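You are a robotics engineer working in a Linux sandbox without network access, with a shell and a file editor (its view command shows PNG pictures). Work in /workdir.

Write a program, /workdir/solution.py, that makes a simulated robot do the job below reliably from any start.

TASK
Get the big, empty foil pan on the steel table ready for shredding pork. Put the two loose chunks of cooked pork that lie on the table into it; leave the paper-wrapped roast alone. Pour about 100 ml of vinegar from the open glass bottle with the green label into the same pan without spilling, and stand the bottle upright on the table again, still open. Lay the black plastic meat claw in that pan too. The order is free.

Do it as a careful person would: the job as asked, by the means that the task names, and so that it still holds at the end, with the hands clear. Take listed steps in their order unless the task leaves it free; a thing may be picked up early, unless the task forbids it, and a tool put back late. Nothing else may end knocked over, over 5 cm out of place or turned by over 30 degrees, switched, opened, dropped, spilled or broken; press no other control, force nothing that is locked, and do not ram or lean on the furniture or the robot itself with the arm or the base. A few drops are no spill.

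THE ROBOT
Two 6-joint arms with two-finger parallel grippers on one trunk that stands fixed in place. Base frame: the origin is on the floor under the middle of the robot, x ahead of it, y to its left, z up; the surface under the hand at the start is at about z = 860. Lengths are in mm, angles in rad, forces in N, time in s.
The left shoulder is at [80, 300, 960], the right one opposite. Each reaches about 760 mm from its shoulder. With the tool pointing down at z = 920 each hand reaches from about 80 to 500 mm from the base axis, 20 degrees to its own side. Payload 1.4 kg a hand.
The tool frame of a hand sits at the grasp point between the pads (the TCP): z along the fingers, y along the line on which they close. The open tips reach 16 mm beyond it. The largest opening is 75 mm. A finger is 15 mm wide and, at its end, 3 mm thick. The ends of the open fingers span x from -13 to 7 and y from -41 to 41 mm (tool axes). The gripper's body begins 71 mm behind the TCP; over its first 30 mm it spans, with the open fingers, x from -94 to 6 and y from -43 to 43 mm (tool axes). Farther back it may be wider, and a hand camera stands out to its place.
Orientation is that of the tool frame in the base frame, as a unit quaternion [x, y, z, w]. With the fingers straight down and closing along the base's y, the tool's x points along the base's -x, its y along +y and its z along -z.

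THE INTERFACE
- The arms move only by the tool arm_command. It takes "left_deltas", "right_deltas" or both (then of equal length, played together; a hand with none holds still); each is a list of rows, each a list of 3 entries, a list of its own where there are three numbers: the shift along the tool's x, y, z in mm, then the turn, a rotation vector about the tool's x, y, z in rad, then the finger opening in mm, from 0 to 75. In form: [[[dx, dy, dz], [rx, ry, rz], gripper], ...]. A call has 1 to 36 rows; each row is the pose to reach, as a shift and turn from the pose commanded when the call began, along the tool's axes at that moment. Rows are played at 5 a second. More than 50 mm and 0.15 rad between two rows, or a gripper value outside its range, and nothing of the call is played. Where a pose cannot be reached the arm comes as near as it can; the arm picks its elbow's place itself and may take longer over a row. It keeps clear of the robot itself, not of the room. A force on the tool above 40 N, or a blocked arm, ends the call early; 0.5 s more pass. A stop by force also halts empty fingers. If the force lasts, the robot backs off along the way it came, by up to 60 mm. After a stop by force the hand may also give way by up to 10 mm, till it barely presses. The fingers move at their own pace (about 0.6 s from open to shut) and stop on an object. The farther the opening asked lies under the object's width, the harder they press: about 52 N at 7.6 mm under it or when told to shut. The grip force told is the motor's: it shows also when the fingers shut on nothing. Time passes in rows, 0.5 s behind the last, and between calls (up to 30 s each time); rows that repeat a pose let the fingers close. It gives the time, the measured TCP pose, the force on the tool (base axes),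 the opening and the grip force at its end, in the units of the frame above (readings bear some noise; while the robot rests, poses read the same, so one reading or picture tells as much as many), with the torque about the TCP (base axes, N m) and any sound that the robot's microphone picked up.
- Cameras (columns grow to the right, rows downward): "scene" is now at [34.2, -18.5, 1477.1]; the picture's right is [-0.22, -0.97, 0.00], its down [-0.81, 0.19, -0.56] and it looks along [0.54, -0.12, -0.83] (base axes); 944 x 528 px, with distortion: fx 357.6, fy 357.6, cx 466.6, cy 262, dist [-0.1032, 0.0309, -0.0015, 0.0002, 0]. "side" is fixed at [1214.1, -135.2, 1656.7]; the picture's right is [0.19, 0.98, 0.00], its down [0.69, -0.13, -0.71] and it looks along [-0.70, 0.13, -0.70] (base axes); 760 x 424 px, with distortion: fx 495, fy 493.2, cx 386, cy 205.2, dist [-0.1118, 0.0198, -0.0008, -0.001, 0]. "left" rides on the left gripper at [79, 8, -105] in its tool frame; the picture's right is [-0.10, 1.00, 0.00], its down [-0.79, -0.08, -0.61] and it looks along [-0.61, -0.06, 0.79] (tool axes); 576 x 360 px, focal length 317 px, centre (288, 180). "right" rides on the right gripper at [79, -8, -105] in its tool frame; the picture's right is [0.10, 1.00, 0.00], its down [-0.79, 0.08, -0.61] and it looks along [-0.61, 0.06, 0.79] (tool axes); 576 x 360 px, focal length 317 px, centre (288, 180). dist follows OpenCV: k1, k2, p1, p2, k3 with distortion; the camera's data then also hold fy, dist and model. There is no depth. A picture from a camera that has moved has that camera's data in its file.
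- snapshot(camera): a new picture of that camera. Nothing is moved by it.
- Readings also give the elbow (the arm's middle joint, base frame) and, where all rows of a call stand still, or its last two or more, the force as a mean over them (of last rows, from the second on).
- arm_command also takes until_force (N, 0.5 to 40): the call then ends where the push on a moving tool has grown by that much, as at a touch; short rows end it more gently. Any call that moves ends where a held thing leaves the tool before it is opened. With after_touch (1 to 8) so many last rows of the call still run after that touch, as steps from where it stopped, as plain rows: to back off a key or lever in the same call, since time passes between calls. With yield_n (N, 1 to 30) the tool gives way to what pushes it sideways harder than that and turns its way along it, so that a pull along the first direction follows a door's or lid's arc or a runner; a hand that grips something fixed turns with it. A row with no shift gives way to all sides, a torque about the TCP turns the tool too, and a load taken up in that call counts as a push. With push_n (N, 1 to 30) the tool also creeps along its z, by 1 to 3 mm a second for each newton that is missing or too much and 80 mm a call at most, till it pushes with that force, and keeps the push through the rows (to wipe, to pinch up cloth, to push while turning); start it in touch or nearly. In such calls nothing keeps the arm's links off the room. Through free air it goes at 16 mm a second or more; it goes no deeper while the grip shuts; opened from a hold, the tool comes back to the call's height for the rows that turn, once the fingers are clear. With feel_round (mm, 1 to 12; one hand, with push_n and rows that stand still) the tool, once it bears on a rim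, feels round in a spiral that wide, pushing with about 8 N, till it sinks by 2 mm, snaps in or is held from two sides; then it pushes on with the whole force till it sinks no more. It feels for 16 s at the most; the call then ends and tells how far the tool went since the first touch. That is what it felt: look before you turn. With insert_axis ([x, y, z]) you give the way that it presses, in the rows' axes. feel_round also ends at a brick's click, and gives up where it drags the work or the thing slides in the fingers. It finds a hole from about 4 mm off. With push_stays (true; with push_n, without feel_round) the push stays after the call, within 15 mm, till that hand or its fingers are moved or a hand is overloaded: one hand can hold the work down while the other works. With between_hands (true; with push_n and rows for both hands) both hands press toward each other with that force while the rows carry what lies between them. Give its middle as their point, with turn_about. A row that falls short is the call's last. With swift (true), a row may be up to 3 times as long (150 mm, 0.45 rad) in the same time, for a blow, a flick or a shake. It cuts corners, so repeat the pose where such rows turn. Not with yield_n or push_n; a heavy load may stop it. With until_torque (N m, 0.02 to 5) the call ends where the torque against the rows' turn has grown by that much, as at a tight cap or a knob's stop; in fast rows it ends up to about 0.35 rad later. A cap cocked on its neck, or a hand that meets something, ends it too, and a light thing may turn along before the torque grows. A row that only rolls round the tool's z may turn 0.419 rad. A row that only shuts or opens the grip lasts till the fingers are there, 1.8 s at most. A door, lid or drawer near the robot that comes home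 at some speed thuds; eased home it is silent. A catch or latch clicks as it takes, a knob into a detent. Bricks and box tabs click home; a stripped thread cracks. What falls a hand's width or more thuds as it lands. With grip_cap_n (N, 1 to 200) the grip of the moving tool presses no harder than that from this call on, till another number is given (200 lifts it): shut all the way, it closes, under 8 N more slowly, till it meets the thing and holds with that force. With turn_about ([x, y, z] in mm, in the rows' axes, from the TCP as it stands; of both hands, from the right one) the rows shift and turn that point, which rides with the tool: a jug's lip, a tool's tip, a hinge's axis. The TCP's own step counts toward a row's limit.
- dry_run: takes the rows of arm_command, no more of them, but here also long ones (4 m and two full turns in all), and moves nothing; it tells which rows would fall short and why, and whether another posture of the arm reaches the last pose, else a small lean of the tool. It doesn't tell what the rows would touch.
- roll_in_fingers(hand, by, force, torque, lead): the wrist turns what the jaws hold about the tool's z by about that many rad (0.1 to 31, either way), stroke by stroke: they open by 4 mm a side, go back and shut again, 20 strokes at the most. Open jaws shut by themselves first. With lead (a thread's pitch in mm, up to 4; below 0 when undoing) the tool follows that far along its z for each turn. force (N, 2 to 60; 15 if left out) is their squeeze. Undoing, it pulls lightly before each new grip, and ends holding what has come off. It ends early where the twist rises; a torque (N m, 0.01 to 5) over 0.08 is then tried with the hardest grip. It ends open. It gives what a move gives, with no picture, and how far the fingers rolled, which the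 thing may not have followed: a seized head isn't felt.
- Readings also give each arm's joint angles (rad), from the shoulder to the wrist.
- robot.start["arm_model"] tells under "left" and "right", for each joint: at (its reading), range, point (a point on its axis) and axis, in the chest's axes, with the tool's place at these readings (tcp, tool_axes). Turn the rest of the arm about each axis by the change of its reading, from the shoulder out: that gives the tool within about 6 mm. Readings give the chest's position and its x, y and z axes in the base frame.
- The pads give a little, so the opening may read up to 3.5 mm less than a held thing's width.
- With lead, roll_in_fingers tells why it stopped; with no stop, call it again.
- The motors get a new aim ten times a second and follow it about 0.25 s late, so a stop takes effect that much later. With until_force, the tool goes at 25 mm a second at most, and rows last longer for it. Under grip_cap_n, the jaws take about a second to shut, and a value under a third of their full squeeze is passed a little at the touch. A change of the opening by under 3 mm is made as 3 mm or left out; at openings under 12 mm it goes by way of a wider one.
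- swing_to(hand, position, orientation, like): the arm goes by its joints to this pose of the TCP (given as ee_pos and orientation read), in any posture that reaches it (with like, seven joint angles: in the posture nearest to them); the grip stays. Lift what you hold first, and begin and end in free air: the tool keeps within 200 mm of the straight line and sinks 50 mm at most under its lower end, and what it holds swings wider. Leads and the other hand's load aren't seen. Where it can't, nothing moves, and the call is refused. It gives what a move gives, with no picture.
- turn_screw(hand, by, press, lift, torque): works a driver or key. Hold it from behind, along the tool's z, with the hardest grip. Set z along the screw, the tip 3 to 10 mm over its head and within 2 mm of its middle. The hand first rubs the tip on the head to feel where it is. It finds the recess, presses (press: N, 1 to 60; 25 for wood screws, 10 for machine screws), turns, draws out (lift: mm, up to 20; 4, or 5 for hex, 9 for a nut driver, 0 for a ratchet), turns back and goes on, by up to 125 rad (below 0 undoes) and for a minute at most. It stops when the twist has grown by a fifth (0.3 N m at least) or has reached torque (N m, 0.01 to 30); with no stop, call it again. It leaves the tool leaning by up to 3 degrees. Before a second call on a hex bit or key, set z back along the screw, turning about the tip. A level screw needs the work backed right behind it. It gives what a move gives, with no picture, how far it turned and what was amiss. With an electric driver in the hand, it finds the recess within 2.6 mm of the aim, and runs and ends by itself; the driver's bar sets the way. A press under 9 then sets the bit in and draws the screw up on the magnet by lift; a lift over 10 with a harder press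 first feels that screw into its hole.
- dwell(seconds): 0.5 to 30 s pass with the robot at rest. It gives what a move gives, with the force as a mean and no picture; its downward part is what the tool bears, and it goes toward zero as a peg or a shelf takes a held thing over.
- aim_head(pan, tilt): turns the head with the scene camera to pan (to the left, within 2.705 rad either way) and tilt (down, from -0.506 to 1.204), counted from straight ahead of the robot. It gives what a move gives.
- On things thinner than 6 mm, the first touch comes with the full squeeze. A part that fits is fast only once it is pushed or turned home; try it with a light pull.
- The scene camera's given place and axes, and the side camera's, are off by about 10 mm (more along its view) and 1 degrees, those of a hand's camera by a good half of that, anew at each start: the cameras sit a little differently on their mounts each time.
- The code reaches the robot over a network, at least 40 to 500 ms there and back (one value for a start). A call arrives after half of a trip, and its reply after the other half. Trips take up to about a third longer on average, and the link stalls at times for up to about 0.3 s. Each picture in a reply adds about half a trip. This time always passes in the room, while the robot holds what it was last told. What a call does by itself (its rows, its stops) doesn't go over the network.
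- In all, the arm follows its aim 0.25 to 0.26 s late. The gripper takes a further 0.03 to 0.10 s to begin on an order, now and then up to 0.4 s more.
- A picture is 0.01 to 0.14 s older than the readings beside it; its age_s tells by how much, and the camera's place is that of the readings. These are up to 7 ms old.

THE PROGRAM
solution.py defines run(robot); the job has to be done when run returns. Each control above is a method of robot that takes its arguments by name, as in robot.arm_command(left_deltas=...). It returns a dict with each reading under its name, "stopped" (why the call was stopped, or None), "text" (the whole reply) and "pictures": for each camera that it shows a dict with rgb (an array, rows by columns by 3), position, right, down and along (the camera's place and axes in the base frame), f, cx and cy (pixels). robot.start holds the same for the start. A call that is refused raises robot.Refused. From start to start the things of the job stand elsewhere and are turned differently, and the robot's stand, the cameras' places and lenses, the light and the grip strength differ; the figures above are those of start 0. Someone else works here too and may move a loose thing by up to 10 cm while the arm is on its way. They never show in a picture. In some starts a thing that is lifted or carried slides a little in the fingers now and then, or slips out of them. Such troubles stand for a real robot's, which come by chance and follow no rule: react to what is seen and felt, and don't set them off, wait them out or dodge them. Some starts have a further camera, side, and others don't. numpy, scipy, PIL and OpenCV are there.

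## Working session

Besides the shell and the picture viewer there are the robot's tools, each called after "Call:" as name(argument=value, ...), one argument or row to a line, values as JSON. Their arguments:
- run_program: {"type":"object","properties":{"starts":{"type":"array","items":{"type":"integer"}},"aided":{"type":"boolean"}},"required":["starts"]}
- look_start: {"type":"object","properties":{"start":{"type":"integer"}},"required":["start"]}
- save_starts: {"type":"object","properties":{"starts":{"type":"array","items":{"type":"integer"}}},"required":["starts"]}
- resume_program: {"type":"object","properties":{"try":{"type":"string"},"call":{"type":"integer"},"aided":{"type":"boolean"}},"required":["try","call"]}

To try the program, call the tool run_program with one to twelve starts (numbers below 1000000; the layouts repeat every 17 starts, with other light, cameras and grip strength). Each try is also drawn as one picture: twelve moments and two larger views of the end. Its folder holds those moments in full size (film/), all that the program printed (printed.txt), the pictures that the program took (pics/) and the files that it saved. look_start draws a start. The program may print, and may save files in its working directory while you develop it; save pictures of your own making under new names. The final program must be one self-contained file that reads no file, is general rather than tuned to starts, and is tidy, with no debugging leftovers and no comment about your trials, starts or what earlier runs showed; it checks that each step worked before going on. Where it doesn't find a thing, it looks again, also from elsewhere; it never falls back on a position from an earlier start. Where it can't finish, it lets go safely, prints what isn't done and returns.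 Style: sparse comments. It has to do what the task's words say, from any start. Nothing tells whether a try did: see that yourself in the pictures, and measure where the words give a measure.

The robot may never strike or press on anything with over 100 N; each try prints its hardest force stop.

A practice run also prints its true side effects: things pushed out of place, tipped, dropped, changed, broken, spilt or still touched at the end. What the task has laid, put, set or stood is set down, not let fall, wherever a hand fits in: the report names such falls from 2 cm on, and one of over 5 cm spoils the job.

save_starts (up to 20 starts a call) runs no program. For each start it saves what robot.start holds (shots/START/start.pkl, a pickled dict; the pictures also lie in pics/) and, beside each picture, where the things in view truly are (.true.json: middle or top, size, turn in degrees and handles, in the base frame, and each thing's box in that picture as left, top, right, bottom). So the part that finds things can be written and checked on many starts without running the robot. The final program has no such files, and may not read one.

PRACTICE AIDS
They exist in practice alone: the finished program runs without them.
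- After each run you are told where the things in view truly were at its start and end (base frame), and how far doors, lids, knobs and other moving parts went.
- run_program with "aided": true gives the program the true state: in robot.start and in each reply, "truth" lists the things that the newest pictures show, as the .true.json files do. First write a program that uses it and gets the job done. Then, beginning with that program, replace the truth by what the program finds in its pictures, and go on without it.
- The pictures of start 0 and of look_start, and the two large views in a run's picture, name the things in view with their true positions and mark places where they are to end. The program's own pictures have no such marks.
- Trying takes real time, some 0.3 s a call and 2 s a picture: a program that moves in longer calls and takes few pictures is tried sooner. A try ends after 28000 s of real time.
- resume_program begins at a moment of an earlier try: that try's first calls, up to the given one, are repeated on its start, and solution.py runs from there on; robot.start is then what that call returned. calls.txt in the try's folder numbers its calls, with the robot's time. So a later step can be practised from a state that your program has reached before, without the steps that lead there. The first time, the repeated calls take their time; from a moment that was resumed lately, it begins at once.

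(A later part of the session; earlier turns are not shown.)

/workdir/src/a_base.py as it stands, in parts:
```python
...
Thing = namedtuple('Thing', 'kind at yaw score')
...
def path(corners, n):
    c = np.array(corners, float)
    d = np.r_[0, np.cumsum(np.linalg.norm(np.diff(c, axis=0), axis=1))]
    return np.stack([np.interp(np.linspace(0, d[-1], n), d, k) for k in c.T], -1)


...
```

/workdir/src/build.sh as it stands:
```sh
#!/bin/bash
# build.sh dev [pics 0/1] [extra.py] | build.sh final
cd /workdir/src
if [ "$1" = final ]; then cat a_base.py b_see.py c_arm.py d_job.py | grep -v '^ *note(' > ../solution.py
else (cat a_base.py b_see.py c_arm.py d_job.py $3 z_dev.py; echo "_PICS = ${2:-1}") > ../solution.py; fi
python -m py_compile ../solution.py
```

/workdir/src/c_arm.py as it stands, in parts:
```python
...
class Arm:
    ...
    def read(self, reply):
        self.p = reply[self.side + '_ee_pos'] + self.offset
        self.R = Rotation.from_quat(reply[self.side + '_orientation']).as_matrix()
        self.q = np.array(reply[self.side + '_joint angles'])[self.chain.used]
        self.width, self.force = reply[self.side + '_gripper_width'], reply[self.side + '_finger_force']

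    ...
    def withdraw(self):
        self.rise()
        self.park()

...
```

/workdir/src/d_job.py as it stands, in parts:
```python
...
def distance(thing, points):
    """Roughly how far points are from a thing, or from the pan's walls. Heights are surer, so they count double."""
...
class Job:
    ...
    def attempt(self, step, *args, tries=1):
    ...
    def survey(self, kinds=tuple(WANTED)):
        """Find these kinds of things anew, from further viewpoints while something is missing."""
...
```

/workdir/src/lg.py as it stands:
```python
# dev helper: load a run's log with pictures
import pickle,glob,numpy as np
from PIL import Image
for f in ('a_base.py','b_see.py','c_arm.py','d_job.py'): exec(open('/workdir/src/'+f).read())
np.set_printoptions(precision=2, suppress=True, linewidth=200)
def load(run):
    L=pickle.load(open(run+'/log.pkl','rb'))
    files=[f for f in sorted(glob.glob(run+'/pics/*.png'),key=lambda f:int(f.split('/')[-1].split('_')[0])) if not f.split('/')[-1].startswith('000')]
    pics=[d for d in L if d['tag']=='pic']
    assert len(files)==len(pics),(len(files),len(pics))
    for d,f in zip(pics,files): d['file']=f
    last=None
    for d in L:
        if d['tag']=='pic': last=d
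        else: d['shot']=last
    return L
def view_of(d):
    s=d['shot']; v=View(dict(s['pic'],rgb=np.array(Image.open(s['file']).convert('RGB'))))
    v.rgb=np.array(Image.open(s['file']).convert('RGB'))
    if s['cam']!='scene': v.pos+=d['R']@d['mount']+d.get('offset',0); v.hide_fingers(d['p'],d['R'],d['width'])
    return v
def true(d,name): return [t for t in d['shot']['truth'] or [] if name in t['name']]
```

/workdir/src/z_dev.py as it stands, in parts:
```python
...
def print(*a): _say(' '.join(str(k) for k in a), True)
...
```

View /tmp/m.png

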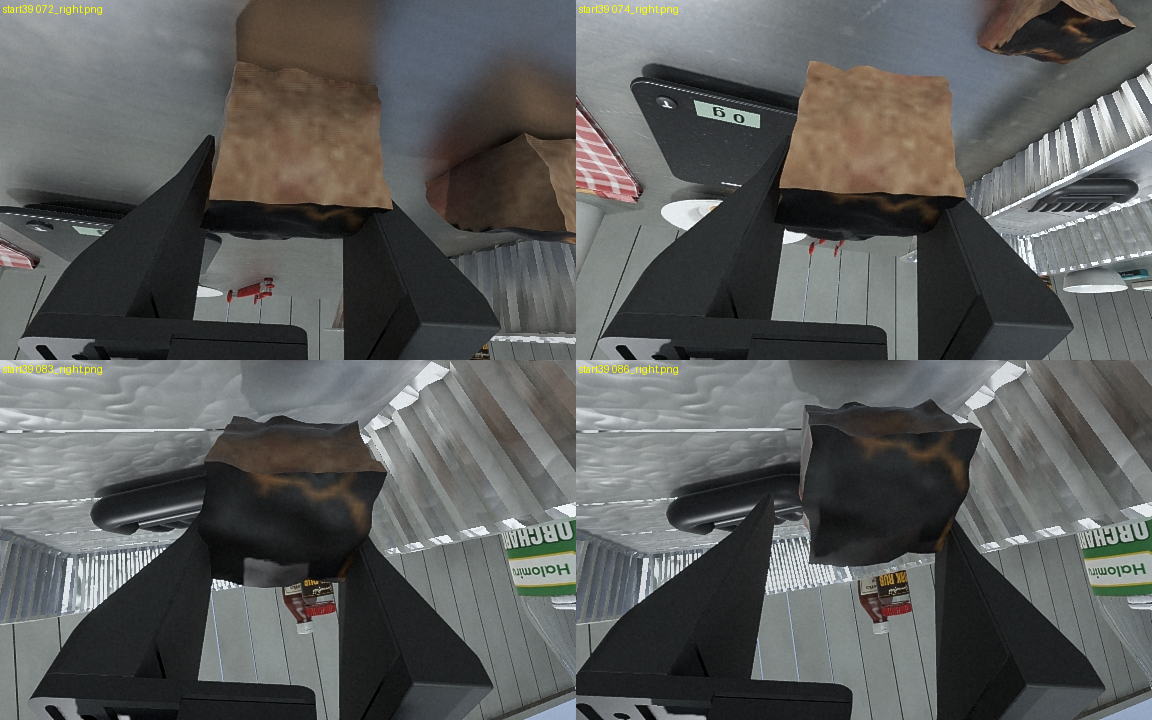

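```bash
cd /workdir/src; cat > t37.py <<'E'
exec(open('lg.py').read())
import sys,os
for r in sorted(sum([glob.glob('../runs/%s_*'%a) for a in sys.argv[1:]],[])):
    try: L=load(r)
    except Exception as e: continue
    for d in L:
        if d['tag']=='pick': s='%-14s %s'%(r[8:],d['a'][0][0]); kind=d['a'][0][0]
        if d['tag'] in('shut','lifted','over','placed','open') and 'R' in d and d['side']=='right' and d['shot']['truth']:
            T=[t for t in d['shot']['truth'] if kind in t['name']]
            if not T: continue
            t=min(T,key=lambda t:np.linalg.norm(np.array((t.get('handles') or [t['centre']])[0])-d['p']))
            c=np.array((t.get('handles') or [t['centre']])[0])
            if d['tag']=='shut': R0=d['R']; s+=' lean%2.0f c%s'%(np.degrees(np.arccos(-R0[2,2])),((c-d['p'])@d['R']).round().astype(int)); continue
            plan=np.degrees(np.arccos((d['R']@R0.T)[2,2]))
            if d['tag']=='open': s+=' open t%d'%t['tilt']; print(s); continue
            if d['tag']=='over': continue
            s+=' | %s plan%2.0f t%2d c%s w%.0f'%(d['tag'][0],plan,t['tilt'],((c-d['p'])@d['R']).round().astype(int),d['width'])
            if d['tag']=='placed':
                pan=true(d,'pan')[0]; P=Thing('pan',np.r_[pan['centre'][:2],860.],pan['yaw'],1)
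                cam=d['p']+path([[6,0,-71],[70,0,-85],[98,0,-92]],12)@d['R'].T
                s+=' ez%3.0f cam h%.0f room%.0f dist%.0f'%((d['p']-d['goal'][0])[2],cam[-1,2]-860,distance(P,cam).min(),np.linalg.norm(d['p'][:2]-[80,-300]))
E
python t37.py 019 020 021
```

```text
019_start12    claw lean12 c[-7 -2 10] | l plan11 t11 c[-5 -2  9] w22 | p plan 1 t 0 c[-5 -1 11] w21 ez  4 cam h111 room72 dist537 open t0
019_start12    pork lean12 c[ 0 -1 -1] | l plan 0 t 3 c[ 0 -1 -1] w53 | p plan 0 t 5 c[2 2 2] w53 ez  8 cam h108 room52 dist427 open t0
019_start12    pork lean12 c[-9 -1  7] | l plan 1 t 2 c[-8 -2  7] w54 | p plan 0 t 7 c[-12   2   8] w53 ez  7 cam h111 room72 dist460 open t0
019_start13    claw lean26 c[-6  0 10] | l plan 0 t 0 c[-6  0 11] w21 | p plan15 t14 c[-11  -2  12] w21 ez  3 cam h109 room103 dist662 open t0
019_start13    pork lean25 c[1 0 1] | l plan 1 t 1 c[2 0 2] w55 | p plan14 t 6 c[ 2 -6  6] w54 ez  1 cam h56 room-4 dist582 open t0
019_start13    pork lean26 c[-9 -5 12] | l plan 0 t 6 c[-9 -3 16] w54 | p plan 6 t 7 c[-10  -6  18] w54 ez  6 cam h74 room28 dist569 open t0
019_start2     claw lean17 c[-8 -1  5] | l plan 5 t 5 c[-8 -1  6] w21 | p plan 0 t 1 c[-15  -1   6] w21 ez  4 cam h108 room61 dist562 open t0
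019_start2     pork lean18 c[-20  -2  10] | l plan 0 t 0 c[-20  -3   9] w53 | p plan13 t 7 c[-21  -8  16] w53 ez  0 cam h71 room-0 dist523 open t0
019_start2     pork lean12 c[-5  2  2] | l plan 0 t 1 c[-4  1  2] w54 | p plan 2 t 5 c[-8 -7  3] w54 ez  5 cam h109 room49 dist453 open t0
019_start3     claw lean20 c[ 2 -7 18] | l plan 2 t 2 c[ 4 -9 19] w22 | p plan 6 t 6 c[  9 -10  16] w22 ez  0 cam h121 room82 dist594 open t0
019_start3     pork lean18 c[-2  1  7] | l plan 1 t 1 c[-2  2  8] w56 | p plan 7 t 0 c[41 -9 29] w53 ez 41 cam h116 room72 dist530 open t0
019_start3     pork lean19 c[17  1 -1] | l plan 2 t 5 c[18  1  2] w56 | p plan 2 t 8 c[11 11  8] w55 ez 11 cam h104 room53 dist519 open t0
020_start11    claw lean12 c[-3 -2 10] | l plan11 t11 c[-3 -3  8] w21 | p plan 1 t 1 c[ 0 -2 11] w21 ez  4 cam h117 room74 dist543 open t0
020_start11    pork lean12 c[-13   1   6] | l plan 1 t 0 c[-13   0   6] w55 | p plan 7 t 4 c[-10   3   9] w54 ez  1 cam h96 room34 dist506 open t0
020_start11    pork lean12 c[-1 -1  0] | l plan 0 t 4 c[ 1 -1  1] w53 | p plan 0 t 3 c[1 6 1] w53 ez  5 cam h104 room44 dist441 open t0
020_start15    claw lean12 c[-6 -2 10] | l plan11 t11 c[-4 -4 10] w21 | p plan 1 t 1 c[-4 -1 10] w21 ez  3 cam h117 room81 dist542 open t0
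020_start15    pork lean12 c[-14   2   8] | l plan 1 t 0 c[-13   2   9] w53 | p plan 0 t 0 c[-14   2   9] w53 ez  4 cam h105 room47 dist436 open t0
020_start15    pork lean12 c[-1  1  0] | l plan 1 t 3 c[ 0 -1  0] w54 | p plan 7 t10 c[-6  0  2] w54 ez  1 cam h97 room70 dist493 open t0
020_start22    claw lean26 c[-6 -3 11] | l plan 0 t 0 c[-5 -2 11] w21 | p plan12 t12 c[-4 -5 12] w21 ez  1 cam h111 room100 dist645 open t0
020_start22    pork lean25 c[11 -1 -2] | l plan 2 t 1 c[11 -1  0] w54 | p plan17 t34 c[15  3  4] w53 ez 18 cam h66 room63 dist594 open t0
020_start22    pork lean25 c[-6  0  8] | l plan 1 t 4 c[-6  0  8] w54 | p plan 7 t10 c[-3 -1 10] w54 ez  4 cam h72 room2 dist509 open t0
020_start26    claw lean26 c[-7 -3 11] | l plan 0 t 0 c[-6 -3 12] w21 | p plan 7 t 6 c[-13  -5  13] w21 ez  4 cam h116 room96 dist621 open t0
020_start26    pork lean25 c[ 4  0 -1] | l plan 1 t 1 c[ 5  0 -1] w53 | p plan21 t13 c[  1 -11   3] w53 ez  0 cam h52 room-1 dist581 open t0
020_start26    pork lean25 c[-9 -4  9] | l plan 0 t 3 c[-9 -4  9] w54 | p plan13 t12 c[-3 -2  6] w54 ez  0 cam h65 room-2 dist503 open t0
020_start3     claw lean20 c[-4 -3 12] | l plan 2 t 2 c[-2 -5 11] w22 | p plan 1 t 0 c[ 3 -6 12] w22 ez  4 cam h114 room75 dist566 open t0
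020_start3     pork lean12 c[ 4 -2 -2] | l plan 1 t 4 c[ 5 -3 -1] w54 | p plan 0 t 6 c[-4  4  1] w53 ez  4 cam h104 room45 dist469 open t0
020_start3     pork lean18 c[-9  0  6] | l plan 1 t 2 c[-7  0  8] w54 | p plan 7 t11 c[-15   6  11] w54 ez  4 cam h84 room73 dist527 open t0
020_start4     claw lean26 c[-8 -1 11] | l plan 0 t 0 c[-8 -3 12] w21 | p plan 7 t 6 c[-10  -3  13] w21 ez  2 cam h116 room69 dist622 open t0
020_start4     pork lean25 c[-8  0 11] | l plan 0 t 0 c[-8 -1 12] w53 | p plan14 t14 c[-7 -2 13] w53 ez  8 cam h63 room6 dist522 open t0
020_start4     pork lean18 c[2 2 0] | l plan 1 t 6 c[4 0 1] w53 | p plan14 t18 c[4 3 2] w53 ez  3 cam h86 room100 dist551 open t0
020_start46    claw lean12 c[-4 -1  9] | l plan11 t11 c[-3 -2  9] w21 | p plan 0 t 1 c[-4  0 10] w21 ez  3 cam h109 room67 dist523 open t0
020_start46    pork lean12 c[-10   0   7] | l plan 1 t 2 c[-9  0  9] w55 | p plan 0 t 1 c[-8  0  9] w55 ez  5 cam h107 room50 dist427 open t0
020_start46    pork lean12 c[2 0 0] | l plan 0 t 4 c[ 3 -1  0] w53 | p plan 1 t 6 c[1 1 1] w53 ez  4 cam h106 room77 dist460 open t0
020_start6     claw lean18 c[-9 -2  8] | l plan 4 t 4 c[-9 -2  8] w21 | p plan 6 t 5 c[-9 -1 10] w21 ez  1 cam h115 room64 dist586 open t0
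020_start6     pork lean18 c[-13  -1   8] | l plan 1 t 1 c[-13  -2   9] w54 | p plan21 t19 c[-12  -1   8] w54 ez -1 cam h55 room-2 dist470 open t0
020_start6     pork lean18 c[0 0 1] | l plan 1 t 3 c[1 0 2] w53 | p plan15 t17 c[1 1 2] w53 ez  2 cam h81 room82 dist537 open t0
021_start200   claw lean26 c[-9 -1 11] | l plan 0 t 0 c[-8  0 11] w21 | p plan14 t 9 c[-13  -4  15] w21 ez  3 cam h111 room105 dist648 open t0
021_start200   pork lean25 c[ 9 -1  1] | l plan 0 t 0 c[ 9 -1  1] w54 | p plan21 t16 c[ 8 -7  4] w54 ez  2 cam h56 room-2 dist587 open t0
021_start200   pork lean25 c[-13  -3   6] | l plan 1 t 5 c[-14  -3   7] w54 | p plan21 t25 c[-18  -3  10] w54 ez  3 cam h90 room58 dist556 open t0
021_start201   claw lean18 c[-3 -2  9] | l plan 4 t 1 c[-3 -3 11] w21 | p plan 2 t 0 c[-2 -2 12] w21 ez  6 cam h114 room77 dist571 open t0
021_start201   pork lean18 c[-11   0   8] | l plan 1 t 1 c[-11   1   9] w55 | p plan20 t16 c[-8  0  8] w54 ez -2 cam h52 room-2 dist455 open t0
021_start201   pork lean18 c[ 3  2 -1] | l plan 1 t 4 c[4 0 0] w54 | p plan 7 t13 c[3 3 2] w54 ez  6 cam h91 room61 dist516 open t0
021_start202   claw lean18 c[-4 -1 10] | l plan 4 t 4 c[-3 -3 10] w21 | p plan 0 t 1 c[-2 -1 10] w21 ez  3 cam h110 room85 dist561 open t0
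021_start202   pork lean18 c[-13   1  10] | l plan 1 t 1 c[-12   1  11] w54 | p plan13 t12 c[-12   2  10] w54 ez -0 cam h70 room-4 dist454 open t0
021_start202   pork lean18 c[0 0 0] | l plan 1 t 5 c[0 0 1] w54 | p plan 0 t 5 c[-5  0  3] w54 ez  4 cam h94 room40 dist505 open t0
021_start203   claw lean19 c[-8 -3  7] | l plan 7 t 7 c[-8 -4 10] w21 | p plan 1 t 0 c[-15  -2  10] w21 ez  5 cam h111 room73 dist557 open t0
021_start203   pork lean12 c[-12   0   5] | l plan 0 t 0 c[-12  -1   6] w57 | p plan 1 t 0 c[-12  -9   6] w55 ez  3 cam h101 room40 dist464 open t0
021_start203   pork lean12 c[-1  4  1] | l plan 1 t 1 c[0 3 1] w53 | p plan 8 t 8 c[12 -1 10] w53 ez 12 cam h107 room70 dist512 open t0
021_start39    claw lean26 c[-8 -3 11] | l plan 0 t 0 c[-7 -3 13] w21 | p plan14 t14 c[-7 -5 12] w21 ez  1 cam h110 room94 dist652 open t0
021_start39    pork lean25 c[5 2 1] | l plan 1 t 3 c[6 1 3] w55 | p plan23 t48 c[15 -2 11] w53 ez 27 cam h71 room-4 dist610 open t52
021_start39    pork lean25 c[-11   0   7] | l plan 1 t 7 c[-11  -1   9] w53 | p plan 7 t11 c[-9 -2 11] w53 ez  5 cam h71 room-3 dist539 open t0
021_start43    claw lean26 c[-12  -2  10] | l plan 0 t 0 c[-12  -3  11] w21 | p plan 6 t 0 c[-18  -5  13] w21 ez  5 cam h117 room84 dist625 open t0
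021_start43    pork lean25 c[5 0 0] | l plan 1 t 1 c[ 5 -1  0] w53 | p plan21 t14 c[  2 -11   5] w53 ez  4 cam h56 room-3 dist580 open t0
021_start43    pork lean25 c[-7 -4  9] | l plan 0 t 4 c[-8 -5 11] w55 | p plan 7 t 8 c[ -9 -10  15] w53 ez  6 cam h74 room6 dist510 open t0
021_start63    claw lean12 c[-5  0  9] | l plan11 t11 c[-4 -1  8] w21 | p plan 1 t 1 c[-4 -1  9] w21 ez  4 cam h108 room70 dist525 open t0
021_start63    pork lean12 c[ 0 -1 -1] | l plan 0 t 4 c[ 1 -1  0] w53 | p plan 0 t 3 c[1 1 0] w53 ez  3 cam h106 room43 dist391 open t0
021_start63    pork lean12 c[-13  -1   7] | l plan 0 t 2 c[-12   0   8] w55 | p plan 0 t 3 c[-14   1  10] w54 ez  7 cam h107 room71 dist434 open t0
021_start9     claw lean26 c[-11  -2   9] | l plan 1 t 1 c[-12  -2  10] w21 | p plan14 t13 c[-18  -5  12] w21 ez  3 cam h114 room85 dist648 open t0
021_start9     pork lean25 c[ 1 -1 -1] | l plan 1 t 1 c[ 1  0 -1] w53 | p plan21 t12 c[ -3 -10   4] w53 ez -1 cam h49 room-1 dist600 open t0
021_start9     pork lean25 c[-12  -4   9] | l plan 0 t 4 c[-12  -4  12] w54 | p plan14 t 0 c[-6 -3 10] w53 ez -5 cam h57 room-4 dist539 open t0
```

```bash
cd /workdir/src; cat > t38.py <<'E'
exec(open('lg.py').read())
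import sys,os
for r in sorted(glob.glob('../runs/0*')):
    if not os.path.exists(r+'/log.pkl'): continue
    L=pickle.load(open(r+'/log.pkl','rb'))
    P=[d for d in L if d['tag']=='pic' and d.get('cam')=='scene' and d['truth']]
    if not P: continue
    N=open(r+'/notes.txt').read() if os.path.exists(r+'/notes.txt') else ''
    print(r[8:],[(t['tilt'],t['size'][0]) for t in P[-1]['truth'] if 'pork' in t['name'] and 'piece' in t['name']], 'max',max([t['tilt'] for p in P for t in p['truth'] if 'piece of pork' in t['name']],default=0),'| empty',N.count('hold nothing'),'moved',N.count('not where'),'slid',N.count('slid'))
E
python t38.py; cat ../runs/021_start39/calls.txt | tail -5; cat ../runs/021_start43/notes.txt | cut -c1-200 | grep -B8 -A6 "hold nothing"
```

```text
009_start0 [(0, 65.0), (0, 55.0)] max 20 | empty 0 moved 0 slid 0
010_start12 [(0, 65.0), (0, 55.0)] max 4 | empty 0 moved 0 slid 0
010_start2 [(0, 65.0), (0, 55.0)] max 20 | empty 0 moved 0 slid 0
010_start3 [(0, 65.0), (0, 55.0)] max 2 | empty 0 moved 0 slid 0
010_start5 [(0, 65.0), (0, 55.0)] max 15 | empty 0 moved 0 slid 0
010_start7 [(0, 65.0), (90, 55.0)] max 90 | empty 0 moved 0 slid 0
010_start9 [(0, 65.0), (0, 55.0)] max 46 | empty 0 moved 0 slid 0
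011_start7 [(0, 65.0), (0, 55.0)] max 0 | empty 0 moved 0 slid 0
013_start2 [(0, 65.0), (0, 55.0)] max 0 | empty 0 moved 0 slid 0
014_start12 [(0, 65.0), (0, 55.0)] max 4 | empty 0 moved 0 slid 1
014_start5 [(0, 65.0), (0, 55.0)] max 9 | empty 0 moved 0 slid 0
014_start7 [(0, 65.0), (0, 55.0)] max 24 | empty 0 moved 0 slid 0
014_start9 [(0, 65.0), (0, 55.0)] max 4 | empty 1 moved 0 slid 0
015_start0 [(0, 65.0), (90, 55.0)] max 90 | empty 1 moved 1 slid 0
015_start12 [(0, 65.0), (90, 55.0)] max 90 | empty 0 moved 1 slid 0
015_start13 [(0, 65.0), (0, 55.0)] max 5 | empty 0 moved 0 slid 0
015_start9 [(0, 65.0), (0, 55.0)] max 7 | empty 1 moved 0 slid 1
017_start0 [(156, 65.0), (174, 55.0)] max 174 | empty 0 moved 0 slid 0
017_start12 [(0, 65.0), (90, 55.0)] max 90 | empty 0 moved 0 slid 0
017_start5 [(156, 65.0), (90, 55.0)] max 174 | empty 0 moved 0 slid 0
018_start0 [(0, 65.0), (0, 55.0)] max 2 | empty 0 moved 0 slid 0
018_start1 [(0, 65.0), (0, 55.0)] max 3 | empty 0 moved 0 slid 0
018_start12 [(0, 65.0), (0, 55.0)] max 3 | empty 0 moved 0 slid 0
018_start2 [(0, 65.0), (0, 55.0)] max 3 | empty 0 moved 0 slid 0
018_start3 [(0, 65.0), (0, 55.0)] max 0 | empty 0 moved 10 slid 0
018_start9 [(0, 65.0), (0, 55.0)] max 1 | empty 0 moved 0 slid 2
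019_start12 [(0, 65.0), (0, 55.0)] max 3 | empty 0 moved 1 slid 0
019_start13 [(0, 65.0), (0, 55.0)] max 6 | empty 0 moved 0 slid 0
019_start2 [(0, 65.0), (0, 55.0)] max 1 | empty 0 moved 0 slid 0
019_start3 [(0, 65.0), (0, 55.0)] max 5 | empty 0 moved 0 slid 0
020_start11 [(0, 65.0), (0, 55.0)] max 4 | empty 0 moved 0 slid 0
020_start15 [(0, 65.0), (0, 55.0)] max 3 | empty 0 moved 0 slid 0
020_start22 [(0, 65.0), (0, 55.0)] max 4 | empty 0 moved 0 slid 0
020_start26 [(0, 65.0), (0, 55.0)] max 3 | empty 0 moved 0 slid 0
020_start3 [(0, 65.0), (0, 55.0)] max 4 | empty 0 moved 1 slid 0
020_start4 [(0, 65.0), (0, 55.0)] max 6 | empty 0 moved 0 slid 0
020_start46 [(0, 65.0), (0, 55.0)] max 4 | empty 0 moved 0 slid 0
020_start6 [(0, 65.0), (0, 55.0)] max 3 | empty 0 moved 0 slid 0
021_start200 [(0, 65.0), (0, 55.0)] max 32 | empty 0 moved 0 slid 0
021_start201 [(0, 65.0), (0, 55.0)] max 20 | empty 0 moved 0 slid 0
021_start202 [(0, 65.0), (0, 55.0)] max 16 | empty 0 moved 0 slid 0
021_start203 [(0, 65.0), (0, 55.0)] max 25 | empty 0 moved 0 slid 0
021_start39 [(0, 65.0), (90, 55.0)] max 90 | empty 0 moved 0 slid 0
021_start43 [(0, 65.0), (0, 55.0)] max 26 | empty 1 moved 0 slid 0
021_start63 [(0, 65.0), (0, 55.0)] max 11 | empty 0 moved 6 slid 0
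021_start9 [(0, 65.0), (0, 55.0)] max 31 | empty 0 moved 0 slid 0
177 329.7 s arm_command
178 330.7 s arm_command
179 335.9 s arm_command
180 337.3 s aim_head
181 337.6 s snapshot
#114 t170 bottle [554.49 376.24 863.79] [ 0.02 -0.02  1.  ] 1.602 | p[ 417.2  485.7 1010.6] e[-0.4 -1.3 -2.4] r[-0.   0.5 -0.3] w75.0 f0 load0.000
#117 t174 bottle [555.8  373.54 865.69] [ 0.   -0.01  1.  ] 1.664 | p[470.4 446.6 980.3] e[-0.1 -0.7 -1.5] r[ 0.1  0.  -0.2] w75.0 f0 load0.000
#122 t178 bottle [555.83 376.88 865.66] [-0.01 -0.01  1.  ] 1.572 | p[500.9 417.8 967.8] e[-1.1 -0.5 -0.9] r[-0.3  0.5  0.1] w75.0 f0 load0.000
#127 t182 bottle [553.76 375.69 865.71] [ 0.   -0.01  1.  ] 1.542 | p[519.5 407.3 969.1] e[1.3 0.6 0.4] r[ 0.2 -0.1  0.1] w75.0 f0 load0.000
#132 t187 bottle [552.65 377.74 865.24] [ 0.01 -0.02  1.  ] 1.402 | p[534.9 392.3 967.5] e[ 1.4  0.3 -1.2] r[-0.1 -0.  -0.2] w75.0 f0 load0.000
#136 t191 bottle shut  | p[549.5 380.2 966.4] e[ 1.3  0.  -1.8] r[0.2 0.5 0.4] w64.3 f60 load0.000
#137 t191 gauge [-0.35  5.48  0.01 -0.01] 0.619 23.250 0.208
#137 t191 gauge [-0.35  5.48  0.01 -0.01] 0.619 1.000 0.219
Setback: the fingers hold nothing
#140 t198 sink  | p[ 551.3  379.  1023.8] e[ 1.8 -1.2  0.2] r[ 0.5 -1.4 -0.7] w49.6 f55 load0.000
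#142 t199 stood  | p[ 550.8  381.1 1024.4] e[1.3 0.9 0.8] r[ 0.5 -0.4  0. ] w49.5 f54 load0.000
#144 t201 let go  | p[ 548.5  380.1 1022.8] e[-1.  -0.1 -0.8] r[-0.1  0.7 -0.1] w74.5 f0 load0.000
#150 t212 survey [pan(611,94 y0 s0.71) pork(452,140 y12 s0.48) pork(448,42 y6 s0.38) claw(546,90 y24 s0.36) bottle(540,384 y0 s0.84)]
#154 t220 bottle [547.39 381.25 863.89] [ 0.04 -0.04  1.  ] 1.728 | p[ 417.4  487.9 1010.7] e[-0.2  0.9 -2.3] r[-0.1  0.   0.1] w74.5 f0 load0.000
#157 t223 bottle [549.87 376.86 865.47] [ 0.02 -0.02  1.  ] 1.507 | p[463.2 452.  983.1] e[0.1 0.1 1.2] r[-0.3 -0.   0.3] w74.5 f0 load0.000
```

```bash
cd /workdir; tail -1 runs/015_start0/calls.txt; tail -1 runs/015_start12/calls.txt; grep -n "Setback\|survey" runs/015_start0/notes.txt | cut -c1-200;  grep -n "Setback\|survey" runs/015_start12/notes.txt | cut -c1-200; printf 'def run(robot):\n    robot.dwell(seconds=1)\n' > solution.py
```

```text
220 417.4 s snapshot
201 334.6 s snapshot
1:#8 t12 survey [pan(632,10 y0 s0.72) pork(442,-345 y6 s0.41) pork(428,-228 y6 s0.38) claw(576,-234 y6 s0.40) bottle(555,285 y0 s0.68)]
16:#41 t62 survey [pan(629,11 y0 s0.71) pork(442,-348 y6 s0.42) pork(428,-228 y6 s0.39) claw(567,6 y6 s0.42) bottle(555,285 y0 s0.69)]
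22:Setback: the pork is not where it was
23:#50 t76 survey [pan(629,11 y0 s0.72) pork(442,-348 y6 s0.42) pork(515,-212 y12 s0.33) claw(567,6 y6 s0.42) bottle(555,285 y0 s0.68)]
33:Setback: the fingers hold nothing
34:#72 t106 survey [pan(629,11 y0 s0.72) pork(515,-212 y12 s0.33) claw(567,6 y6 s0.42) bottle(555,285 y0 s0.69)]
35:#74 t109 survey [pan(629,11 y0 s0.72) pork(515,-212 y12 s0.33) claw(567,6 y6 s0.42) bottle(555,285 y0 s0.69)]
36:#76 t112 survey [pan(629,11 y0 s0.72) pork(515,-212 y12 s0.33) claw(567,6 y6 s0.42) bottle(555,285 y0 s0.69)]
37:#79 t120 survey [pan(629,11 y0 s0.72) pork(515,-212 y12 s0.33) claw(567,6 y6 s0.42) bottle(555,285 y0 s0.69)]
38:#82 t129 survey [pan(629,11 y0 s0.72) pork(515,-212 y12 s0.33) claw(567,6 y6 s0.42) bottle(555,285 y0 s0.69)]
53:#113 t172 survey [pan(629,11 y0 s0.72) pork(480,2 y24 s0.39) claw(567,6 y6 s0.42) bottle(555,285 y0 s0.68)]
54:#115 t175 survey [pan(629,11 y0 s0.72) pork(480,2 y24 s0.39) claw(567,6 y6 s0.42) bottle(555,285 y0 s0.68)]
55:#117 t177 survey [pan(629,11 y0 s0.72) pork(480,2 y24 s0.39) claw(567,6 y6 s0.42) bottle(555,285 y0 s0.68)]
56:#120 t186 survey [pan(629,11 y0 s0.72) pork(480,2 y24 s0.39) claw(567,6 y6 s0.42) bottle(555,285 y0 s0.68)]
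57:#123 t194 survey [pan(629,11 y0 s0.72) pork(480,2 y24 s0.39) claw(567,6 y6 s0.42) bottle(555,285 y0 s0.68)]
123:#220 t417 survey [pan(629,11 y-1 s0.67) pork(480,2 y24 s0.39) claw(567,6 y6 s0.42) bottle(567,267 y0 s0.65)]
1:#8 t11 survey [pan(633,-115 y1 s0.52) pork(445,-502 y6 s0.43) pork(422,-370 y6 s0.43) claw(579,-384 y12 s0.38) bottle(540,180 y0 s0.70)]
8:Setback: the claw is not where it was
9:#24 t30 survey [pan(633,-115 y1 s0.53) pork(445,-502 y6 s0.43) pork(422,-370 y6 s0.43) claw(579,-375 y6 s0.38) bottle(540,180 y0 s0.70)]
24:#55 t74 survey [pan(628,-114 y1 s0.56) pork(445,-502 y6 s0.43) pork(422,-370 y6 s0.42) claw(576,-141 y6 s0.34) bottle(540,180 y0 s0.71)]
39:#84 t113 survey [pan(629,-114 y1 s0.59) pork(478,-175 y6 s0.39) pork(445,-502 y6 s0.42) claw(576,-141 y6 s0.35) bottle(540,180 y0 s0.70)]
49:Setback: stopped in row 8 (right hand): the held thing left the tool; the commanded pose is now the measured one
50:#106 t143 survey [pan(628,-114 y1 s0.59) pork(478,-175 y6 s0.39) claw(576,-138 y6 s0.35) bottle(540,180 y0 s0.71)]
51:#108 t146 survey [pan(628,-114 y1 s0.59) pork(478,-175 y6 s0.39) claw(576,-138 y6 s0.35) bottle(540,180 y0 s0.71)]
52:#110 t148 survey [pan(628,-114 y1 s0.59) pork(478,-175 y6 s0.39) claw(576,-138 y6 s0.35) bottle(540,180 y0 s0.71)]
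53:#113 t157 survey [pan(628,-114 y1 s0.59) pork(478,-175 y6 s0.39) claw(576,-138 y6 s0.35) bottle(540,180 y0 s0.71)]
54:#116 t165 survey [pan(628,-114 y1 s0.59) pork(478,-175 y6 s0.39) claw(576,-138 y6 s0.35) bottle(540,180 y0 s0.71)]
108:#201 t334 survey [pan(629,-114 y1 s0.50) pork(478,-175 y6 s0.39) claw(576,-138 y6 s0.35) bottle(540,171 y0 s0.66)]
```

```bash
cd /workdir/src; ./build.sh dev 1; sed -n 66,74p ../runs/015_start0/calls.txt; sed -n 100,108p ../runs/015_start12/calls.txt; cat > x5.py <<'E'


def run(robot):
    job = Job(robot)
    for arm in job.arms:
        arm.withdraw()
    job.survey()
    job.attempt(job.fill_pan)
E
./build.sh dev 1 x5.py; cat x4.py | head -20
```

```text
66 98.0 s arm_command
67 98.9 s arm_command
68 101.1 s arm_command
69 102.0 s arm_command
70 105.1 s arm_command
71 106.3 s aim_head
72 106.6 s snapshot
73 109.3 s aim_head
74 109.5 s snapshot
100 131.3 s snapshot
101 135.0 s arm_command
102 138.0 s arm_command
103 138.8 s arm_command
104 142.3 s arm_command
105 143.4 s aim_head
106 143.5 s snapshot
107 146.1 s aim_head
108 146.2 s snapshot

def _truth(robot):
    r = robot.snapshot(camera='scene')
    return [t for t in r['truth'] if 'pork' in t['name']]

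def run(robot):
    job = Job(robot); job.prepare()
    rng = np.random.default_rng(int(abs(robot.start['right_ee_pos'][0] * 1000 + robot.start['left_ee_pos'][1] * 77)))
    arm = job.arms[1]; grip = GRIPS['pork']; pan = job.one('pan')
    homes = [np.array([450., pan.at[1] - 265, TABLE]), np.array([460., pan.at[1] - 400, TABLE])]
    for it in range(6):
        job.head_view()
        ts = sorted(_truth(robot), key=lambda t: -t['centre'][1])
        note('truth')
        if len(ts) < 2: break
        t = ts[it % 2]
        at = np.r_[t['centre'][:2], TABLE]
        if at[0] < 340: break
        th = Thing('pork', at, t['yaw'], 1)
        o = Thing('pork', np.r_[ts[1 - it % 2]['centre'][:2], TABLE], ts[1 - it % 2]['yaw'], 1)
```

Call:
resume_program(
  try="015_start12",
  call=106,
  aided=true,
)

```text
start 12: the program ran to its end; ended at 230 s after 63 calls; force stops 0; side effects: pork right piece8 tipped; picture: runs/022_start12/film.png
truly, at the start (base frame, mm): piece of pork middle [436.0, -360.0, 885.0], turned 0.0 degrees; big foil pan middle [630.0, -110.0, 900.0], turned 0.0 degrees; piece of pork middle [432.0, -480.0, 887.0], turned 0.0 degrees; condiment bottle middle [550.0, 180.0, 976.0], turned 0.0 degrees; carving table top [800.0, 150.0, 860.0], turned 0.0 degrees; meat claw middle [632.0, -366.0, 871.0], turned 8.0 degrees; lid middle [420.0, 150.0, 869.0], turned 0.0 degrees; middle table drawer middle [511.0, 150.0, 719.0], slid to 0.0 (shut 0.0, open 380.0); right table drawer middle [511.0, -540.0, 719.0], slid to 0.0 (shut 0.0, open 380.0)
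truly, at the end (base frame, mm): piece of pork middle [491.0, -165.0, 889.0], turned 3.0 degrees; big foil pan middle [626.0, -110.0, 900.0], turned 0.0 degrees; piece of pork middle [481.0, -78.0, 892.0], turned -165.0 degrees; condiment bottle middle [550.0, 180.0, 976.0], turned 0.0 degrees; carving table top [800.0, 150.0, 860.0], turned 0.0 degrees; meat claw middle [634.0, -133.0, 875.0], turned 6.0 degrees; lid middle [420.0, 150.0, 869.0], turned 0.0 degrees; right table drawer middle [511.0, -540.0, 719.0], slid to 0.0 (shut 0.0, open 380.0)
truly, parts that move: middle table drawer slides from 0 (shut) to 380 (open) mm: 0 at the start, 0 to 0 on the way, 0 at the end; right table drawer slides from 0 (shut) to 380 (open) mm: 0 at the start, 0 to 0 on the way, 0 at the end; kitchen scale tare button slides from 0 (shut) to 2 (open) mm: -0 at the start, -0 to -0 on the way, -0 at the end
Setback: the pork is not where it was
Setback: the pork is not where it was
```

```bash
cd /workdir/src; cp d_job.py ../dev/d_job_v6.py; cp b_see.py ../dev/b_see_v7.py; cp c_arm.py ../dev/c_arm_v5.py; cat t3.py; python - <<'E'
from PIL import Image
import glob
r='/workdir/runs/021_start39/film/'
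im=Image.open(r+'05_102s.png'); print(im.size)
E
```

```text
exec(open('lg.py').read())
import time,sys
S=pickle.load(open('../shots/0/start.pkl','rb'))
N=[]
def note(*a,**k): N.append(a)
class Rb: start=S
J=Job(Rb); L,Ra=J.arms; rng=np.random.default_rng(int(sys.argv[1]))
for dy,noise,move in [(d,0,0) for d in (0,100,-100)]+[(d,1,0) for d in (0,100,100,100,-100)]+[(d,1,1) for d in (0,0,100,100,100,-100,-100)]:
  e=noise*rng.uniform(-25,25,2); t=time.time()
  T=lambda k,x,y,a,d=dy:Thing(k,np.array([x+e[0],y+d+e[1],860.]),a+noise*rng.uniform(-6,6),1)
  J.things=[T('pan',630,-10,0),T('pork',436,-260,0),T('pork',432,-380,0),T('claw',585,-273,8),T('bottle',550,280,0)]
  s=''
  while move:
    i=rng.integers(0,4); m=J.things[i]._replace(at=J.things[i].at+spin(rng.uniform(0,360))[:,0]*rng.uniform(60,100),yaw=J.things[i].yaw+rng.uniform(-25,25)*(i>0))
    th=J.things[:i]+[m]+J.things[i+1:]
    if all(clearance([o for o in th if o is not k],(k.at+outline(k)+[0,0,50 if k.kind=='pork' else 20])[None])[0]>5 and depth_in(th[0],k.at)<-50 for k in th[1:4]): s='%s%s '%(m.kind,(m.at-J.things[i].at)[:2].round()); J.things=th; break
  for _ in range(3):
    gs=[plan_grasp(Ra,th,J.things[0],[o for o in J.things if o is not th],0) for th in J.all('claw')+J.all('pork') if not J.in_pan(th)]
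    gs=sorted((g for g in gs if np.isfinite(g.merit)),key=lambda g:-g.merit-15*(g.thing.kind=='claw'))
    if not gs: s+='UNREACHABLE'; break
    g=gs[0]
    try: _,p,R,laid,pts=plan_release(gs,J.things[0],[o for o in J.things[1:] if o is not g.thing])
    except Setback: s+='NOPLACE'; break
    oth=[o for o in J.things[1:] if o is not g.thing]; pan=J.things[0]
    J.things=[laid if o is g.thing else o for o in J.things]
    s+='| %s m%.0f l%.0f r%.0f wall%.0f oth%.0f h%.0f %s'%(g.thing.kind,g.merit,np.degrees(np.arccos(-g.R[2,2])),np.degrees(Ra.chain.solve(g.p[None],g.R[None])[0][0,-1]),min(depth_in(pan,pts[:25]).min()+5,clearance([pan],pts[None])[0]),min(99,clearance(oth,pts[None])[0]),pts[:25,2].mean()-860,np.array(local(J.things[0],p)[:2]).round().astype(int))
  try: plan_pour(L,tool(-50,75),J.things[0],J.things[1:4]); s+=' pour%.0f %s'%(N[-1][1],np.array(local(J.things[0],N[-1][2])[:2]).round().astype(int))
  except Setback: s+=' NOPOUR'
  print(dy,e.round().astype(int),s,'%.1fs'%(time.time()-t))
(640, 400)
```

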